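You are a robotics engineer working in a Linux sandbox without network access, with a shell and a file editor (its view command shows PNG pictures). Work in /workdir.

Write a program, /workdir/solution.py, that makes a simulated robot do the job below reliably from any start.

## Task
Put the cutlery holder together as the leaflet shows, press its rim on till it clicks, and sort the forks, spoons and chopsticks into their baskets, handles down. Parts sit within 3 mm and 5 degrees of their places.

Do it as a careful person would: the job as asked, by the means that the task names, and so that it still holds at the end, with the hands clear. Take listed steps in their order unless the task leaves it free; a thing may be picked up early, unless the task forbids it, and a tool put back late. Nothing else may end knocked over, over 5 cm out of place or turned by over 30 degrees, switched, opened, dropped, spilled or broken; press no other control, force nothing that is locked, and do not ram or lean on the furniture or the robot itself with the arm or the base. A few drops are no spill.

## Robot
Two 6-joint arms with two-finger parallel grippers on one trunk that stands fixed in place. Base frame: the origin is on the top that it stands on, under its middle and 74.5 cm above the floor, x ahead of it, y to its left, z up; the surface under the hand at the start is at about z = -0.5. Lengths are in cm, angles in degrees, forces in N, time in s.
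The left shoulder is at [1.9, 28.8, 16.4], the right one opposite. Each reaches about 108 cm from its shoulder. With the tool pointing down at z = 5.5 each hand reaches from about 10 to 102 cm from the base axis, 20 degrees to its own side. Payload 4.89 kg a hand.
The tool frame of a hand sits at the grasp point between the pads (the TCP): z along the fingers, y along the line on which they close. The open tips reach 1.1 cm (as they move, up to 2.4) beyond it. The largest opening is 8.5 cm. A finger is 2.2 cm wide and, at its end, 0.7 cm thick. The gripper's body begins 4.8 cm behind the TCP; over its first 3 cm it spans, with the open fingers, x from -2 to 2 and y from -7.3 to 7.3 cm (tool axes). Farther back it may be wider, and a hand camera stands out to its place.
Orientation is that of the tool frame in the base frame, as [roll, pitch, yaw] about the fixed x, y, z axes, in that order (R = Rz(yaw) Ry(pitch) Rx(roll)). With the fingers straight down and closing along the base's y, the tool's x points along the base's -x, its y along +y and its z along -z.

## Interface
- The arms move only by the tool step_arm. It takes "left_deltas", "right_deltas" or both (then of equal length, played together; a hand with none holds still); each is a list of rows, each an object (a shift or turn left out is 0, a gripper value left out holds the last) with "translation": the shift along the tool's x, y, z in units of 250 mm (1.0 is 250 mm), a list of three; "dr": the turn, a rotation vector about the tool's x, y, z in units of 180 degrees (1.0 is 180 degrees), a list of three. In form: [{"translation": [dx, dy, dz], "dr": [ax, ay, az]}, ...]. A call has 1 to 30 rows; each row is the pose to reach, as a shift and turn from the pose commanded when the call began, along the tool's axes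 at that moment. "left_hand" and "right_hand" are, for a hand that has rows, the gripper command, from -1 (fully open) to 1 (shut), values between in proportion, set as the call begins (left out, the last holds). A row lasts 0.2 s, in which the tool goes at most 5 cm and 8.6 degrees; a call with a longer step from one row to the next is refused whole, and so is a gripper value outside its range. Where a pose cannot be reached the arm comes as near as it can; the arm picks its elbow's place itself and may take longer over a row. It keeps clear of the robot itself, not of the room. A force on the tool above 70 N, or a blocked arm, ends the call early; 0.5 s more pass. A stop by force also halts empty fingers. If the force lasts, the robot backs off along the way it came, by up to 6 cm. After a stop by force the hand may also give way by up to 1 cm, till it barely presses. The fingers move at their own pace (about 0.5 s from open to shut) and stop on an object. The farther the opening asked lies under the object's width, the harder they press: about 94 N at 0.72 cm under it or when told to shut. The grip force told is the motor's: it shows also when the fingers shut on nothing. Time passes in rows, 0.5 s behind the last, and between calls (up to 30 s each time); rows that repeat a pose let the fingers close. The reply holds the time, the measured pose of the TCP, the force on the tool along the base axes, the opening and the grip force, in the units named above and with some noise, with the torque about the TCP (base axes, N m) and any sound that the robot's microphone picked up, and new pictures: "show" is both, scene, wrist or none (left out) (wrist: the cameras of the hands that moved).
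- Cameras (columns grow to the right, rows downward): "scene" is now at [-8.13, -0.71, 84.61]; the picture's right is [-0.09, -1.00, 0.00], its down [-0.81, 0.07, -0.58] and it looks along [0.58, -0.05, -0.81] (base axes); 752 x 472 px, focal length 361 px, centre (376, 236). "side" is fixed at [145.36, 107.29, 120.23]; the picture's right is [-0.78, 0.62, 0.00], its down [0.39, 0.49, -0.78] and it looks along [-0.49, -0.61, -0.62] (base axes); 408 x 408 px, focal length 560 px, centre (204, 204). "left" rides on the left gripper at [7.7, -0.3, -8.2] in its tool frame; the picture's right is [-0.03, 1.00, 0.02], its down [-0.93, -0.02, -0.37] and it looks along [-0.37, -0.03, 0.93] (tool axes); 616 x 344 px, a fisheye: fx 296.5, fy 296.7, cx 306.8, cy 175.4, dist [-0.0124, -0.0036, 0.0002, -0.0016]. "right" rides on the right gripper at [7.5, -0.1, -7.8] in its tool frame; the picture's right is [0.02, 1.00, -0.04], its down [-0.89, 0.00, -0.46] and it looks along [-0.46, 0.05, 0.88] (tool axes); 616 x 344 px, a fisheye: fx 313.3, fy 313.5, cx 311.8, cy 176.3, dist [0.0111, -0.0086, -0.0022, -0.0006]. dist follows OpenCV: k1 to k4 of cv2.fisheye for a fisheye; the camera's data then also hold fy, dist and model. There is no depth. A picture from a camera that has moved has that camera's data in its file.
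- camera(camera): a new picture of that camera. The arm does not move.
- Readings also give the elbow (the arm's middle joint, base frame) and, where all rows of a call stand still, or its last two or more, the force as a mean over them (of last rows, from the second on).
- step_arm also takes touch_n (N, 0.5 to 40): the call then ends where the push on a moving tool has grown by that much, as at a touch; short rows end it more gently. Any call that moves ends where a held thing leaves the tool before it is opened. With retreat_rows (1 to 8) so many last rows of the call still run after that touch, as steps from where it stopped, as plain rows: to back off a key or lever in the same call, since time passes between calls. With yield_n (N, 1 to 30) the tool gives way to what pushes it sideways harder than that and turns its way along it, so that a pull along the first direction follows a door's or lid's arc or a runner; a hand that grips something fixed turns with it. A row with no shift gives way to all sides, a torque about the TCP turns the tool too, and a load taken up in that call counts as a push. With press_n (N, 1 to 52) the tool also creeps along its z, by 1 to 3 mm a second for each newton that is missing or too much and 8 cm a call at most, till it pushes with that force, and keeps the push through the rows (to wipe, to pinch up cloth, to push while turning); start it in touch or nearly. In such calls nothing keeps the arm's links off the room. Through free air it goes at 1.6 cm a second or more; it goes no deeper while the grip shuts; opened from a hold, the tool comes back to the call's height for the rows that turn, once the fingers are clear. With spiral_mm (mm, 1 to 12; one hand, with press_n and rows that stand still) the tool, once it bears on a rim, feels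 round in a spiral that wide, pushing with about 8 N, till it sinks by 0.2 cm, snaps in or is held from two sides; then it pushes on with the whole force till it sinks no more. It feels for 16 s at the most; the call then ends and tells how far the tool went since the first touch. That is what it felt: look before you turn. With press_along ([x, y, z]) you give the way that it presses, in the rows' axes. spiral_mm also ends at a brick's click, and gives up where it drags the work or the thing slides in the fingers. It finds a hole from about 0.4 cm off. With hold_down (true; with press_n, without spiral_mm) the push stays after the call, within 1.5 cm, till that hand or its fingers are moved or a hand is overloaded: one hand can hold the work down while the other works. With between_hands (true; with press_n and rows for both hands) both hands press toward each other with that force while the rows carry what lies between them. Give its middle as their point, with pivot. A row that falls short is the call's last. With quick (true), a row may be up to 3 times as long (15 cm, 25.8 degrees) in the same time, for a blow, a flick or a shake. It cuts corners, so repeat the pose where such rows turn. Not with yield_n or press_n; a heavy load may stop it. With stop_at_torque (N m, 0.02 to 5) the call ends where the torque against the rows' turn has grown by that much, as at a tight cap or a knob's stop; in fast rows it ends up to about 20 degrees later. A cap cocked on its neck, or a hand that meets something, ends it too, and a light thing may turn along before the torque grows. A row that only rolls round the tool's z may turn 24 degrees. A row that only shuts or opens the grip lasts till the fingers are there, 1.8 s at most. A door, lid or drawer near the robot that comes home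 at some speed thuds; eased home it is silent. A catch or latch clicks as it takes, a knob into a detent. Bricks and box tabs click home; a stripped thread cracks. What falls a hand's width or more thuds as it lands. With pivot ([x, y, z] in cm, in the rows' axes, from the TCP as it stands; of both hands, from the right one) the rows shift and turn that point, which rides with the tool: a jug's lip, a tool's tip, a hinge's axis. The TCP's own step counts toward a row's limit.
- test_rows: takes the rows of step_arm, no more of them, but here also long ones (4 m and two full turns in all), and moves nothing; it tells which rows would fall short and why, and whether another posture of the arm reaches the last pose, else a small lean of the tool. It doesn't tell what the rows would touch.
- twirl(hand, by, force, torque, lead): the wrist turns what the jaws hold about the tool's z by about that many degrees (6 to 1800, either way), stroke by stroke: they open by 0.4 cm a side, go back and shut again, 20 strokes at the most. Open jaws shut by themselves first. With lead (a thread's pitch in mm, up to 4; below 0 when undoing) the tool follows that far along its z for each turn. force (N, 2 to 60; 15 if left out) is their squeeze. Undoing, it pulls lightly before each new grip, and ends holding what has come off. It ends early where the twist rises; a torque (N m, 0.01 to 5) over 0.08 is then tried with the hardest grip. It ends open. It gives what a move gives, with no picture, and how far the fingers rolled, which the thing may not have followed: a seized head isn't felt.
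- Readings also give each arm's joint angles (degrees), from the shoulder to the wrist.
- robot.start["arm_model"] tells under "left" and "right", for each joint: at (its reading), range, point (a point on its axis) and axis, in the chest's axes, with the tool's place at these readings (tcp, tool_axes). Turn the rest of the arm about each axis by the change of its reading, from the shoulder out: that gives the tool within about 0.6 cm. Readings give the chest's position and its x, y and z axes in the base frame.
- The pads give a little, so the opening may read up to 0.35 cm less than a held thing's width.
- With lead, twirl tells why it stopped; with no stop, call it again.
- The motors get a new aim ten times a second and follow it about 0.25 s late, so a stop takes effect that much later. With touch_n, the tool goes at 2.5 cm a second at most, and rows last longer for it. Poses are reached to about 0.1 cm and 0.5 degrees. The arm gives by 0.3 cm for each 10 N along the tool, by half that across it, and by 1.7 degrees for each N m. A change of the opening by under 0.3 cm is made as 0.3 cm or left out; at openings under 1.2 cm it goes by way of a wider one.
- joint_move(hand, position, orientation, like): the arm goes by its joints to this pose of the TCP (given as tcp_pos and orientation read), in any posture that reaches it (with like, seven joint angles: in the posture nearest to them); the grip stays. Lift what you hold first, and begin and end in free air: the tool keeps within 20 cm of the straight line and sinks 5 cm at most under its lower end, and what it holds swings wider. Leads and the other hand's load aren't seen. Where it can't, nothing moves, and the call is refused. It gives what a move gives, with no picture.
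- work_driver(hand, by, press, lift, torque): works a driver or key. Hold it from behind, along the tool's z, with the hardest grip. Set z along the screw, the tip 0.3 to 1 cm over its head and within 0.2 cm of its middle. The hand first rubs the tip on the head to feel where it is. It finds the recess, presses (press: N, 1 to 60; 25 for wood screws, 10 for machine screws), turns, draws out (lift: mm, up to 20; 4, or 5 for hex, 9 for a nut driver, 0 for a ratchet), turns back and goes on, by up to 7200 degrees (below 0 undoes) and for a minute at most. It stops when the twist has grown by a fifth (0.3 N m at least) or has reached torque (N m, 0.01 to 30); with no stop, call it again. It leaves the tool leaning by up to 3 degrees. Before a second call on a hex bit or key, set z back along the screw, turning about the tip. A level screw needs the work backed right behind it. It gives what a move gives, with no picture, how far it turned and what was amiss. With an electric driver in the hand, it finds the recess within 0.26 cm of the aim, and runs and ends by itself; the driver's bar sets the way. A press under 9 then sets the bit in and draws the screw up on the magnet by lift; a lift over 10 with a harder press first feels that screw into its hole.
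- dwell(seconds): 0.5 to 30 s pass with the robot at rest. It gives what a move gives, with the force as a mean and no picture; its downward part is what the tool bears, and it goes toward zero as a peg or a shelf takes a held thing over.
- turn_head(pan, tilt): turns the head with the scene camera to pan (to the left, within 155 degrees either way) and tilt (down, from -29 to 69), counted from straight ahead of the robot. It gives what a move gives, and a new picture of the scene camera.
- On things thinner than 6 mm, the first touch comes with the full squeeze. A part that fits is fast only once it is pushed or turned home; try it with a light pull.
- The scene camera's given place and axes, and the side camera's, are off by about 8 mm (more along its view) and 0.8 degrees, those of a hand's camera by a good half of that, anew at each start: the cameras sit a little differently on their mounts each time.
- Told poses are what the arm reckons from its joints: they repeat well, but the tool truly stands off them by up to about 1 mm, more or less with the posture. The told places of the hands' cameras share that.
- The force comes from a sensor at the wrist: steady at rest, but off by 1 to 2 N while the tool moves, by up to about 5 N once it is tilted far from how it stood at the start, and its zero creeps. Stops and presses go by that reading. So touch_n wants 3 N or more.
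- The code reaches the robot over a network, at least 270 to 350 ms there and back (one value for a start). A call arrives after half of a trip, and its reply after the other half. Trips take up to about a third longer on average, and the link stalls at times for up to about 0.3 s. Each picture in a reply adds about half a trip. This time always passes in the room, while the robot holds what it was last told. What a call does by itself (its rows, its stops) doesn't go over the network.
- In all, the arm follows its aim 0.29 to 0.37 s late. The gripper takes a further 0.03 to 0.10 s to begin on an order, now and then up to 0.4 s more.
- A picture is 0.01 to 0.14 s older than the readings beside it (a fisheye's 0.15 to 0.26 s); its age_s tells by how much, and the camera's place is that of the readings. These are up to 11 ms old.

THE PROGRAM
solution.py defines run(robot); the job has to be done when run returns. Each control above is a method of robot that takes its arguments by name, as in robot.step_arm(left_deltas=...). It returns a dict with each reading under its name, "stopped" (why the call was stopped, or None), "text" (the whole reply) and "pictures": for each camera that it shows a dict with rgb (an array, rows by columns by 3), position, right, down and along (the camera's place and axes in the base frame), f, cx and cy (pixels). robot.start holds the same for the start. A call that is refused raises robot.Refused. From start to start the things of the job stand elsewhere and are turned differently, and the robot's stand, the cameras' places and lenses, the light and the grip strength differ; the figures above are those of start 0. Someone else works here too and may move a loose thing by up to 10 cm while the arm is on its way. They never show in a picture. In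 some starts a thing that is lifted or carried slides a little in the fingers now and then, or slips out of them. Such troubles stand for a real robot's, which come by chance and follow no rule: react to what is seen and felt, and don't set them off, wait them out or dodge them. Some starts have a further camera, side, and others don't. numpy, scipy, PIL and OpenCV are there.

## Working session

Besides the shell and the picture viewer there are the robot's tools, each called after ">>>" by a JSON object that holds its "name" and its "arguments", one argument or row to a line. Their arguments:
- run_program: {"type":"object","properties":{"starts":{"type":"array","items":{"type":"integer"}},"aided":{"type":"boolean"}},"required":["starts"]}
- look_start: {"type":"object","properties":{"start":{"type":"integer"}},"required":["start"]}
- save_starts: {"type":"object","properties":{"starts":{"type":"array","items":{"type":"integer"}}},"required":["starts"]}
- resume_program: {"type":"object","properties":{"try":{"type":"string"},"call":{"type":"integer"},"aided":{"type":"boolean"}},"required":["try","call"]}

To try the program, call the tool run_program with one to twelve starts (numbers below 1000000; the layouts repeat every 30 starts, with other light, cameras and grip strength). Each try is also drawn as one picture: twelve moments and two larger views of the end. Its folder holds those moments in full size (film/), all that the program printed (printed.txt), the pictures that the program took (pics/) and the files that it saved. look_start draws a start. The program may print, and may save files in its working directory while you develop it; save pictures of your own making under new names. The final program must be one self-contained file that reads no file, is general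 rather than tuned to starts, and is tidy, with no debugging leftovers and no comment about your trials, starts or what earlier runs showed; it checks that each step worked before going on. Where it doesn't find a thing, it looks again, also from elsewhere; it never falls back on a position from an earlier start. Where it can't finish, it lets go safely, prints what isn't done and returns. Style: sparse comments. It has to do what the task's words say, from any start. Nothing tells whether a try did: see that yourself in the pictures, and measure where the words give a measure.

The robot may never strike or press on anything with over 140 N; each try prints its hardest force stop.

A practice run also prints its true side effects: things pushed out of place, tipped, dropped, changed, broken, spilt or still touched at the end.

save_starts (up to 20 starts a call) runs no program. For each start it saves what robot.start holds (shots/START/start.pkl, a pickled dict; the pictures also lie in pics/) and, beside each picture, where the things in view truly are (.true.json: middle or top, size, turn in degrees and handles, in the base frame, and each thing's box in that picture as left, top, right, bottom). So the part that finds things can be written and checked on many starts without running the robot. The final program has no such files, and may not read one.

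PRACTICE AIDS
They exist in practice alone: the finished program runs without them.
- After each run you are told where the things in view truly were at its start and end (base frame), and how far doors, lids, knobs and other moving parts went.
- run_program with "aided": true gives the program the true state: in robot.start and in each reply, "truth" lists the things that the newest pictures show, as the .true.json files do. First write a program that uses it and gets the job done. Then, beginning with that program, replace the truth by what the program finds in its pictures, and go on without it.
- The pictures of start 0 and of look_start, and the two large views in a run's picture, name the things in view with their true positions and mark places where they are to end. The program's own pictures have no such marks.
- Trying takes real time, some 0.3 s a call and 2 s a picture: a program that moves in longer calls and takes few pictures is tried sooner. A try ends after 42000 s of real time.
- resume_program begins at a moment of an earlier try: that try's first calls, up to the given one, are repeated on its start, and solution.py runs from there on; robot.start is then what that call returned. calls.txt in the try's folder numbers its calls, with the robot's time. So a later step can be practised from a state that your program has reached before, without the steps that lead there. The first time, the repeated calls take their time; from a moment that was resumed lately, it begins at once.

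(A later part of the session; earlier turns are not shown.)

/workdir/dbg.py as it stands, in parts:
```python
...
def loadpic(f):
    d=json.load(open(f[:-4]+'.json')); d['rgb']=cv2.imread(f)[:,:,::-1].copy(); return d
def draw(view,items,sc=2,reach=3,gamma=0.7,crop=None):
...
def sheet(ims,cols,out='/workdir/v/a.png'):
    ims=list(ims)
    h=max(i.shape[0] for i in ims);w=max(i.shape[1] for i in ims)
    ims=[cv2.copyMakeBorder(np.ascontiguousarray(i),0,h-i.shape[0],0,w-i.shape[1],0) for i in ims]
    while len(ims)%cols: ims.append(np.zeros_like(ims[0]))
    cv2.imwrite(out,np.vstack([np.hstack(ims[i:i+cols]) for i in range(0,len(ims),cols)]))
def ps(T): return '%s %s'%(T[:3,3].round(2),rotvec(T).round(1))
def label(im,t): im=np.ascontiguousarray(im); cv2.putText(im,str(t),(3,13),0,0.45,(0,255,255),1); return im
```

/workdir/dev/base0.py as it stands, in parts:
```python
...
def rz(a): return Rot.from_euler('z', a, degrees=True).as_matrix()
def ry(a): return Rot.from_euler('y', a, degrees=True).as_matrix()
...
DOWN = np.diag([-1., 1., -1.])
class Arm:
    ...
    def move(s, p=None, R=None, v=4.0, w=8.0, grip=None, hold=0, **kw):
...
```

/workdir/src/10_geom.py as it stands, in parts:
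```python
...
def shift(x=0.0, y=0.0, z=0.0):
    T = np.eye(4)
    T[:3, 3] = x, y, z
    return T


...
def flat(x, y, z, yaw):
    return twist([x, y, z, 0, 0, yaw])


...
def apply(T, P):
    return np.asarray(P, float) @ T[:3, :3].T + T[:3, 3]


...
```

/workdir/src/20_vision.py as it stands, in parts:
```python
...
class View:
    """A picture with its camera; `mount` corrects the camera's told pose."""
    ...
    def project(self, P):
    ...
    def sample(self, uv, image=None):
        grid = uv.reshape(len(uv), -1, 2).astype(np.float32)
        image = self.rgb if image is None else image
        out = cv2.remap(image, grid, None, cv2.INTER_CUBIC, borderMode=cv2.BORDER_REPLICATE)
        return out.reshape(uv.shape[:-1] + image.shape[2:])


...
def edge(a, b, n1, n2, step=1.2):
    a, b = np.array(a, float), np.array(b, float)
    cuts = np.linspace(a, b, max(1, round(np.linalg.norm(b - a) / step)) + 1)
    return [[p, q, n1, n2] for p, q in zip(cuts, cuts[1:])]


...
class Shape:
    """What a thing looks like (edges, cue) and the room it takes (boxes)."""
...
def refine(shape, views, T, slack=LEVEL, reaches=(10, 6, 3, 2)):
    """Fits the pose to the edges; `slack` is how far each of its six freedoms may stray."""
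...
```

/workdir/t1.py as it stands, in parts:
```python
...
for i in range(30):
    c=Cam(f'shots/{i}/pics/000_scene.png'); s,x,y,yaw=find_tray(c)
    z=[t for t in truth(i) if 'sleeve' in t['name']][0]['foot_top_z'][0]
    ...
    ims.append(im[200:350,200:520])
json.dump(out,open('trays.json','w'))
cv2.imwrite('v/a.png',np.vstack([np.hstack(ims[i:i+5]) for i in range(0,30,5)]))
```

View /workdir/v/a.png

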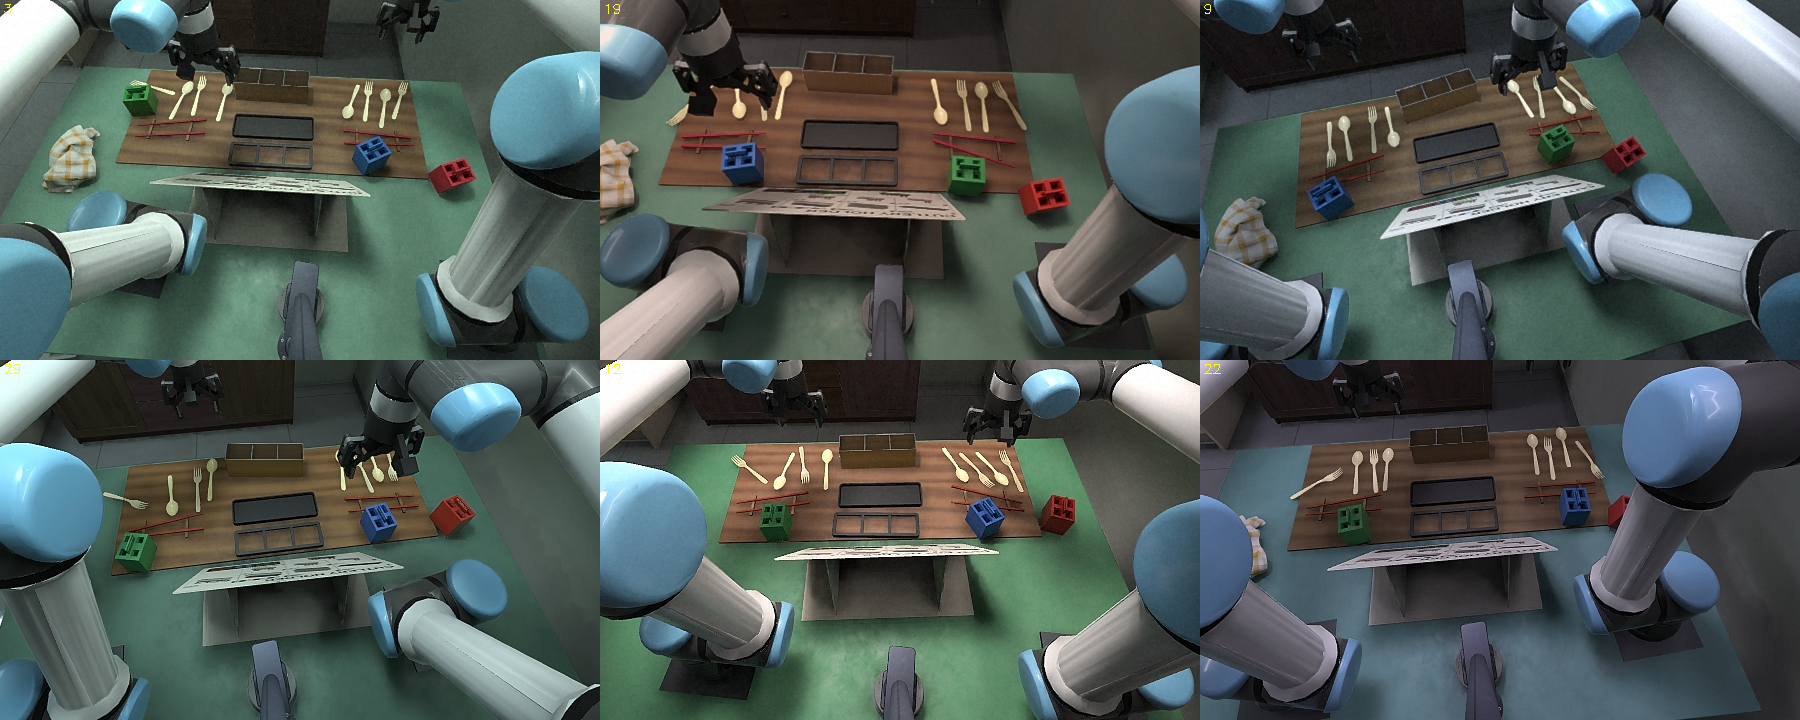

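```bash
cd /workdir && cat > t5.py <<'E'
from dbg import *
TR=json.load(open('trays.json'))
def leaflet(hw=21.,H=29.7,lean=30.,z0=0.3,bw=21.,back=24.,front=0.):
    s,c=np.sin(np.radians(lean)),np.cos(np.radians(lean)); n=(c,0,s); up=np.array([-s,0,c])
    A=lambda y,h:np.array([0,y,z0])+h*up
    e=edge(A(-hw,H),A(hw,H),n,up,3.01)+edge(A(-hw,0),A(hw,0),n,-up,3.01)
    for k in (-1,1):
        e+=edge(A(k*hw,0),A(k*hw,H),n,(0,k,0),2.01)
        e+=edge((-back,k*bw,.3),(-6,k*bw,.3),(0,0,1),(0,k,0),2.01)
    e+=edge((-back,-bw,.3),(-back,bw,.3),(0,0,1),(-1,0,0),3.01)
    return Shape(e,any_step,[])
sh=leaflet(); ims=[]
for i in range(30):
    v=View(loadpic(f'shots/{i}/pics/000_scene.png')); x,y,yaw,z=TR[str(i)]; T0=flat(x,y,z,yaw)
    T,a=max((refine(sh,[v],T0@shift(-16.6,dy,-.8),reaches=(12,8,4,3)) for dy in (-6,-3,0,3,6)),key=lambda r:r[1])
    print(i,ps(inv(T0)@T),round(a,2),end=' | ')
    if i in (0,3,19,26): ims.append(draw(v,[(sh,T)],3,crop=(900,450)))
sheet(ims,2)
E
python t5.py
```

```text
0 [-16.93  -0.83  -0.8 ] [ 0.   0.  -1.5] 0.68 | 1 [-16.18  -0.04  -0.8 ] [ 0.  0. -0.] 0.56 | 2 [-17.64  -2.99  -0.8 ] [0.  0.  0.5] 0.54 | 3 [-17.76  -1.28  -0.8 ] [0.  0.  0.1] 0.57 | 4 [-16.9   0.4  -0.8] [0.  0.  0.5] 0.54 | 5 [-16.29  -8.4   -0.8 ] [ 0.   0.  -0.7] 0.59 | 6 [-17.45   6.32  -0.8 ] [0.  0.  1.8] 0.53 | 7 [-18.26   6.03  -0.8 ] [0.  0.  1.7] 0.64 | 8 [-17.57   3.2   -0.8 ] [ 0.   0.  -0.8] 0.54 | 9 [-16.34  -3.08  -0.8 ] [ 0.   0.  -0.8] 0.6 | 10 [-16.05  -0.29  -0.8 ] [0.  0.  0.6] 0.58 | 11 [-16.54  -6.08  -0.8 ] [0.  0.  1.9] 0.55 | 12 [-17.77  -0.72  -0.8 ] [ 0.   0.  -1.4] 0.61 | 13 [-17.25  -3.75  -0.8 ] [ 0.  0. -1.] 0.54 | 14 [-16.4   -1.09  -0.8 ] [ 0.   0.  -0.1] 0.53 | 15 [-16.13   0.41  -0.8 ] [ 0.   0.  -2.2] 0.59 | 16 [-16.97  -5.67  -0.8 ] [ 0.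   0.  -4.3] 0.65 | 17 [-15.91  -0.2   -0.8 ] [0.  0.  2.1] 0.59 | 18 [-17.95   3.18  -0.8 ] [ 0.   0.  -1.3] 0.65 | 19 [-15.98  -1.08  -0.8 ] [0.  0.  1.1] 0.48 | 20 [-16.4    1.77  -0.8 ] [ 0.   0.  -0.1] 0.59 | 21 [-17.13   4.71  -0.8 ] [0.  0.  0.5] 0.57 | 22 [-17.18   0.24  -0.8 ] [0.  0.  0.7] 0.63 | 23 [-16.69  -1.41  -0.8 ] [0.  0.  5.2] 0.55 | 24 [-16.53   2.14  -0.8 ] [ 0.  0. -1.] 0.5 | 25 [-16.35   2.53  -0.8 ] [ 0.   0.  -0.9] 0.53 | 26 [-18.27  -2.28  -0.8 ] [0.  0.  2.7] 0.6 | 27 [-16.61  -2.48  -0.8 ] [0.  0.  0.5] 0.61 | 28 [-17.58   1.62  -0.8 ] [ 0.   0.  -1.8] 0.56 | 29 [-16.12  -0.34  -0.8 ] [ 0.   0.  -0.1] 0.57 | 
```

View /workdir/v/a.png

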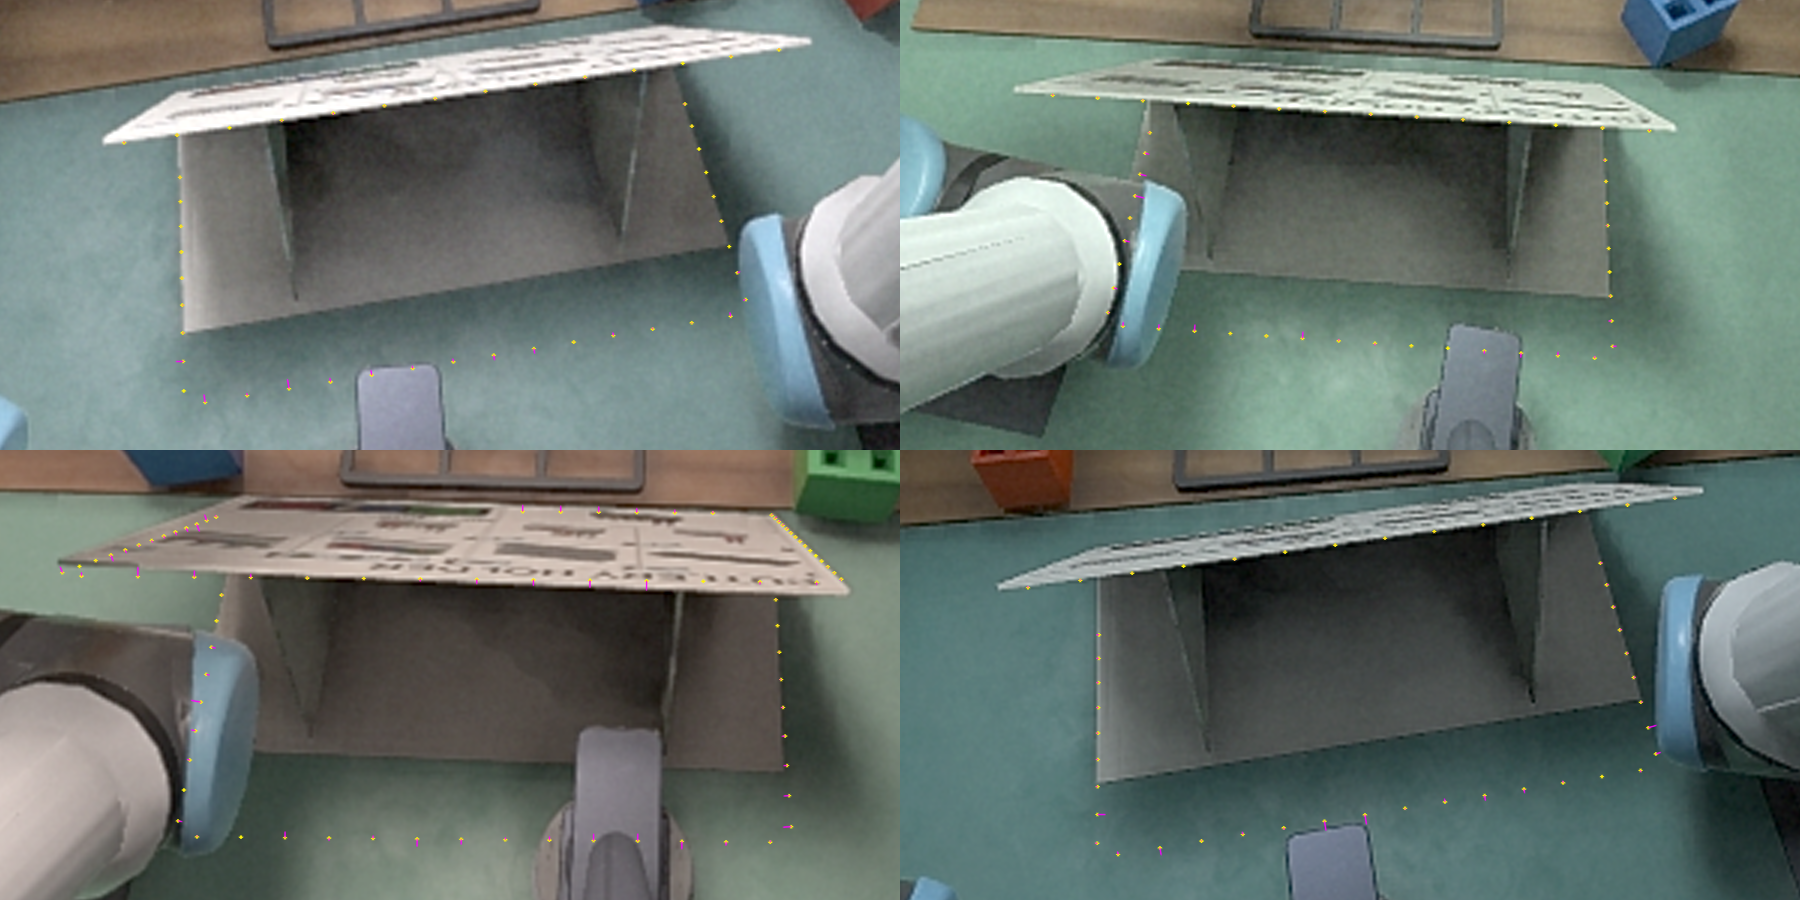

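```bash
cd /workdir && cat > tt.py <<'E'
from dbg import *
TR=json.load(open('trays.json'))
ims=[]
ids=[i for i in range(30) if os.path.exists(f'shots/{i}/pics/000_side.png')]; print(ids)
for i in [j for j in ids if j in (0,19,26,18,12,13)][:3]:
    v=View(loadpic(f'shots/{i}/pics/000_side.png')); im=draw(v,[],2,gamma=.6)
    for z in range(0,90,10):
        p=v.project(np.array([0,0,z*1.]))*2; cv2.circle(im,tuple(p.astype(int)),2,(0,255,255),-1)
    ims.append(im[:500,250:])
for i in (22,29,13):
    v=View(loadpic(f'shots/{i}/pics/000_scene.png')); im=draw(v,[],1.2,gamma=.5); x,y,yaw,z=TR[str(i)]; T0=flat(x,y,z,yaw)
    for yy in (-60,-70,-80,-90,-100):
      for zz,c in ((-.8,(0,255,255)),(-75,(0,0,255))):
        p=v.project(apply(T0,[[-40,yy,zz],[20 if zz>-5 else 120,yy,zz]]))*1.2; cv2.line(im,*[tuple(q.astype(int)) for q in p],c)
    ims.append(im[:500,336:])
sheet(ims,3)
E
python tt.py
```

```text
[0, 1, 2, 3, 4, 5, 6, 7, 8, 9, 10, 11, 12, 13, 14, 15, 16, 17, 18, 19, 20, 21, 22, 23, 24, 25, 26, 27, 28, 29]
```

View /workdir/v/a.png

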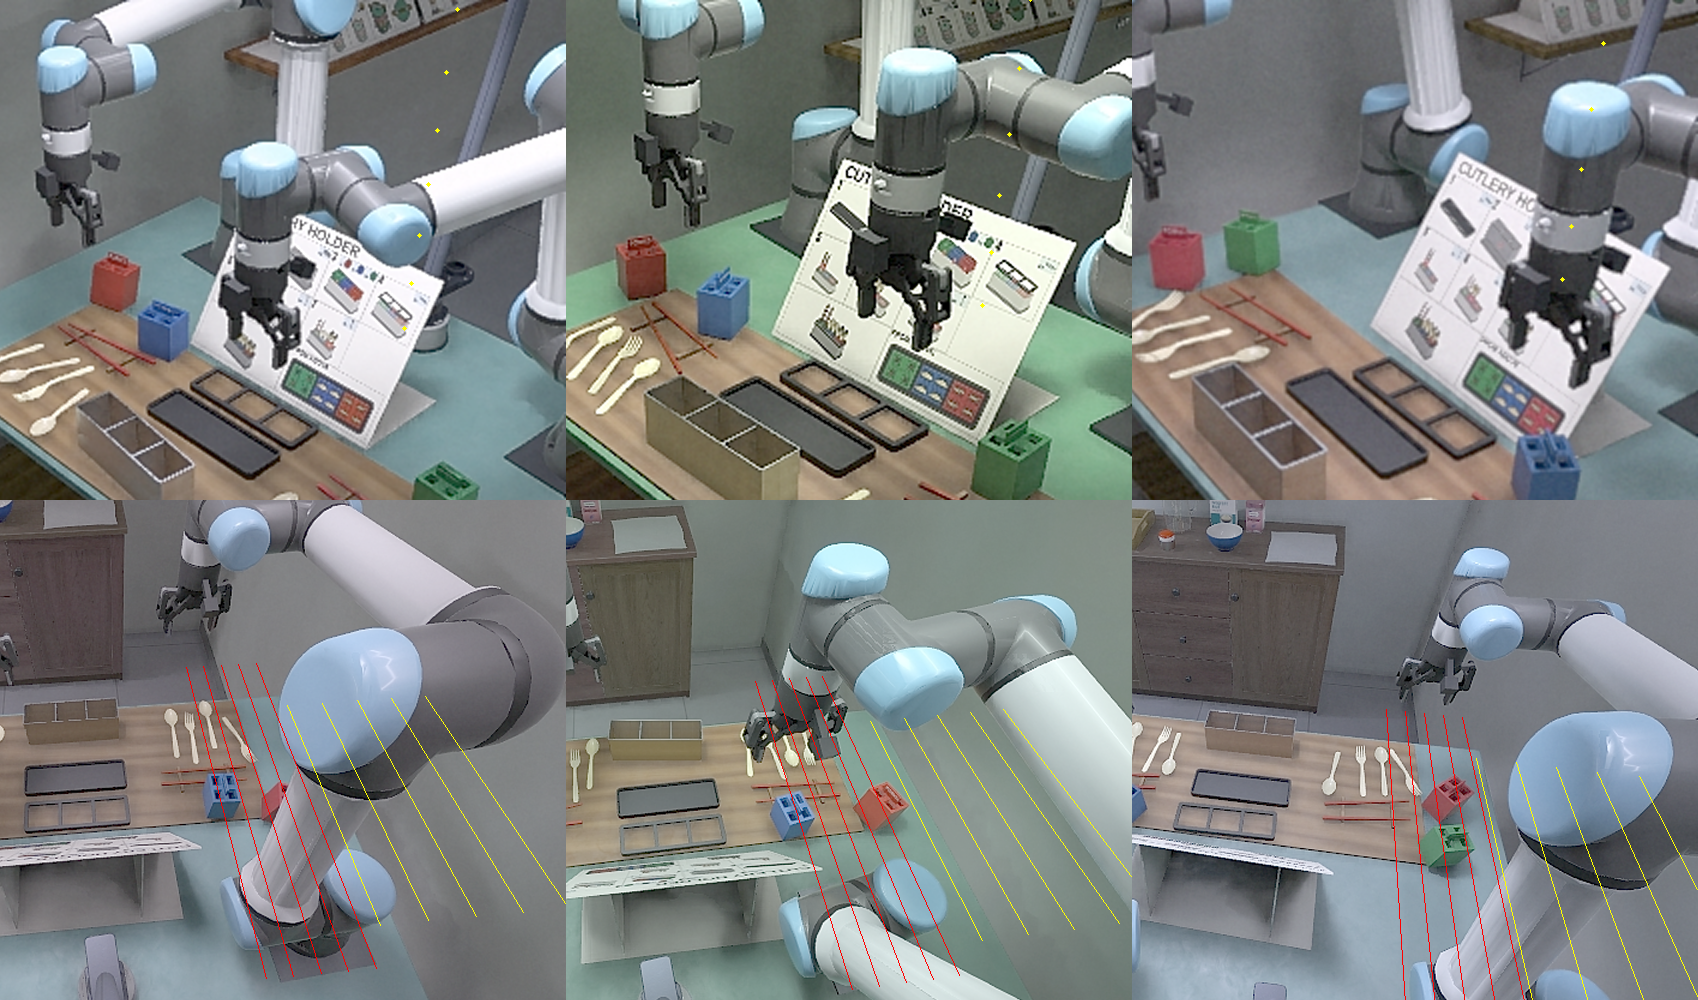

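```bash
cd /workdir && cat > dev/e4.py <<'E'

def run(robot):
    L,R=Arm(robot,'left'),Arm(robot,'right'); S=[]
    def shot(a,tag):
        S.append(dict(tag=tag,hand=a.hand,pic=a.shot(),L=(L.p,L.R,L.w),R=(R.p,R.R,R.w)))
    L.move([55,10,22],DOWN,hold=1)
    R.move([55,-16,32],rz(90)@ry(-70)@DOWN,hold=1); shot(R,'a')
    L.move([55,10,22],DOWN,hold=3,grip=1); shot(R,'b')
    L.move([55,10,22],rz(-90)@DOWN,hold=1); shot(R,'c')
    L.move([55,10,22],rz(-90)@DOWN,hold=3,grip=8.5); shot(R,'d')
    L.move([55,10,22],rz(90)@DOWN,hold=3,grip=3); shot(R,'e')
    L.move([55,14,12],rz(0)@DOWN,hold=3,grip=3); shot(R,'f')
    pickle.dump(S,open('e4.pkl','wb'))
E
cat dev/base0.py dev/e4.py > solution.py
```

```text
(no output)
```

>>> {"name": "run_program", "arguments": {
  "starts": [0],
  "aided": true
}}

```text
start 0: the program ran to its end; ended at 27 s after 13 calls; force stops 0; side effects: none; picture: runs/010_start0/film.png
truly, at the start (base frame, cm): steel sleeve middle [66.1, -1.9, 4.5], turned -92.0 degrees; green chopstick basket middle [36.3, 36.1, 5.5], turned 89.0 degrees; red chopstick middle [52.1, -33.2, 1.4], turned -88.0 degrees; red chopstick middle [48.1, -32.8, 1.4], turned -77.0 degrees; red chopstick middle [46.2, 30.0, 1.4], turned 88.0 degrees; red chopstick middle [42.7, 29.2, 1.4], turned -90.0 degrees; blue spoon basket middle [41.0, -26.0, 5.5], turned 106.0 degrees; cream spoon middle [62.8, -34.8, 0.9], turned -11.0 degrees; cream spoon middle [66.6, -22.2, 0.9], turned 20.0 degrees; cream spoon middle [57.9, 19.3, 0.9], turned -175.0 degrees; cream spoon middle [60.0, 29.7, 0.9], turned 4.0 degrees; red fork basket middle [37.8, -45.1, 5.3], turned 112.0 degrees; cream fork middle [65.9, -41.5, 0.9], turned -1.0 degrees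; cream fork middle [62.6, -29.8, 0.9], turned 0.0 degrees; cream fork middle [60.5, 23.1, 0.9], turned 175.0 degrees; cream fork middle [56.6, 39.4, 0.9], turned 136.0 degrees
truly, at the end (base frame, cm): steel sleeve middle [66.1, -1.9, 4.5], turned -92.0 degrees; green chopstick basket middle [36.3, 36.1, 5.5], turned 89.0 degrees; red chopstick middle [52.1, -33.2, 1.4], turned -88.0 degrees; red chopstick middle [48.1, -32.8, 1.4], turned -77.0 degrees; red chopstick middle [46.2, 30.0, 1.4], turned 88.0 degrees; red chopstick middle [42.7, 29.2, 1.4], turned -90.0 degrees; blue spoon basket middle [41.0, -26.0, 5.5], turned 106.0 degrees; cream spoon middle [62.8, -34.8, 0.9], turned -11.0 degrees; cream spoon middle [66.6, -22.2, 0.9], turned 20.0 degrees; cream spoon middle [57.9, 19.3, 0.9], turned -175.0 degrees; cream spoon middle [60.0, 29.7, 0.9], turned 4.0 degrees; red fork basket middle [37.8, -45.1, 5.3], turned 112.0 degrees; cream fork middle [65.9, -41.5, 0.9], turned -1.0 degrees; cream fork middle [62.6, -29.8, 0.9], turned 0.0 degrees; cream fork middle [60.5, 23.1, 0.9], turned 175.0 degrees; cream fork middle [56.6, 39.4, 0.9], turned 136.0 degrees
```

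```bash
cd /workdir && cat > tt.py <<'E'
from dbg import *
S=pickle.load(open('runs/010_start0/e4.pkl','rb')); M=pickle.load(open('mount0.pkl','rb')); ims=[]
for s in S:
    v=View(s['pic'],M['right']); p=s['L'][0]; res=1/16
    a=np.arange(-18,14,res); b=np.arange(30,-4,-res); P=p+np.stack(np.broadcast_arrays(a[None],0,b[:,None]),-1)
    im=(255*(v.sample(v.project(P)).clip(0,255)/255)**.55).astype(np.uint8)[:,:,::-1].copy()
    for x in range(-16,14,4):
        for z in range(0,30,4): cv2.circle(im,(int((x+18)/res),int((30-z)/res)),1+(x==0 and z==0)*2,(0,255,255),-1)
    ims.append(label(im,s['tag']))
sheet(ims,3)
E
python tt.py
```

```text
(no output)
```

View /workdir/v/a.png

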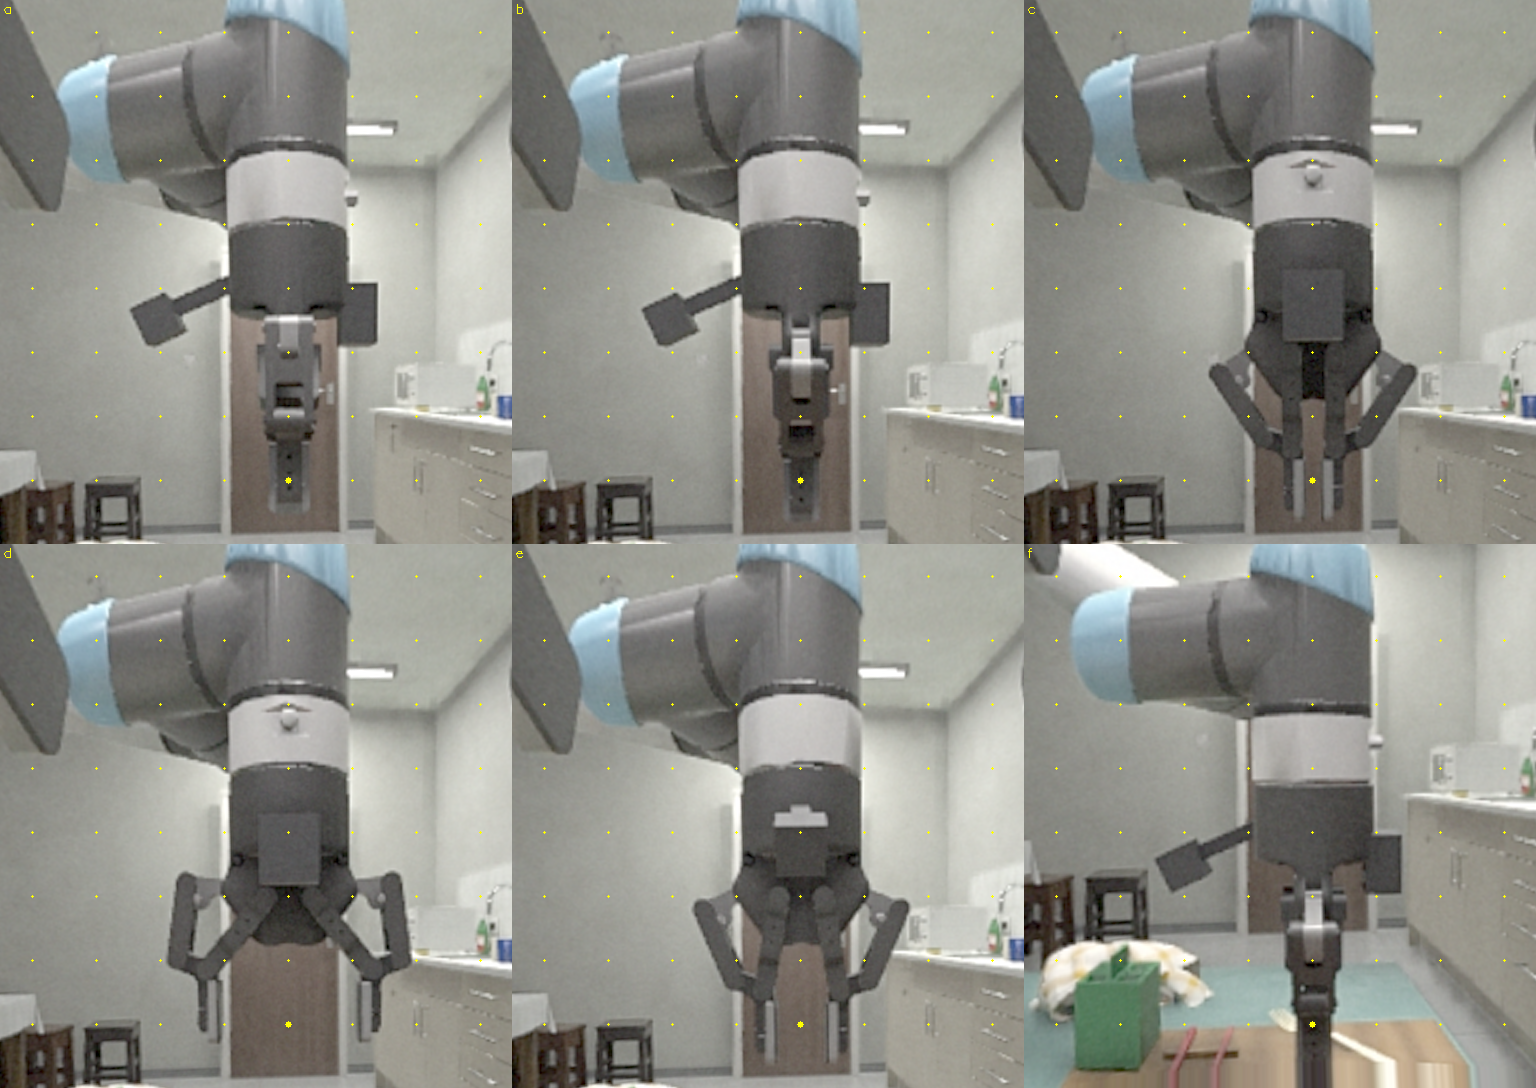

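```bash
cd /workdir && ls runs/010_start0; head -c 900 runs/010_start0/calls.txt; grep -h -i -m3 "stopped" runs/00[5-9]*/printed.txt | cut -c1-250
```

```text
calls.txt
e4.pkl
film
film.png
pics
printed.txt
solution.py
1 1.4 s step_arm
2 5.5 s step_arm
3 5.9 s camera
4 8.3 s step_arm
5 8.8 s camera
6 12.5 s step_arm
7 12.9 s camera
8 15.2 s step_arm
9 15.6 s camera
10 21.9 s step_arm
11 22.3 s camera
12 26.4 s step_arm
13 26.7 s camera
dict_keys(['stopped', 'text', 'taken', 'truth', 'pictures'])
stopped stopped in row 19 (left hand): the force on the tool changed by as much as was asked; the commanded pose now lies on the row's line, as far along as the tool got
stopped stopped in row 14 (left hand): the force on the tool changed by as much as was asked; the commanded pose now lies on the row's line, as far along as the tool got
stopped stopped in row 24 (right hand): the force on the tool changed by as much as was asked; the commanded pose now lies on the row's line, as far along as the tool got
stopped stopped in row 24 (right hand): the force on the tool changed by as much as was asked; the commanded pose now lies on the row's line, as far along as the tool got
stopped stopped in row 20 (right hand): the force on the tool changed by as much as was asked; the commanded pose now lies on the row's line, as far along as the tool got
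stopped stopped in row 7 (left hand): the force on the tool changed by as much as was asked; the commanded pose now lies on the row's line, as far along as the tool got
stopped in row 7 (left hand): the force on the tool changed by as much as was asked; the commanded pose now lies on the row's line, as far along as the tool got
```

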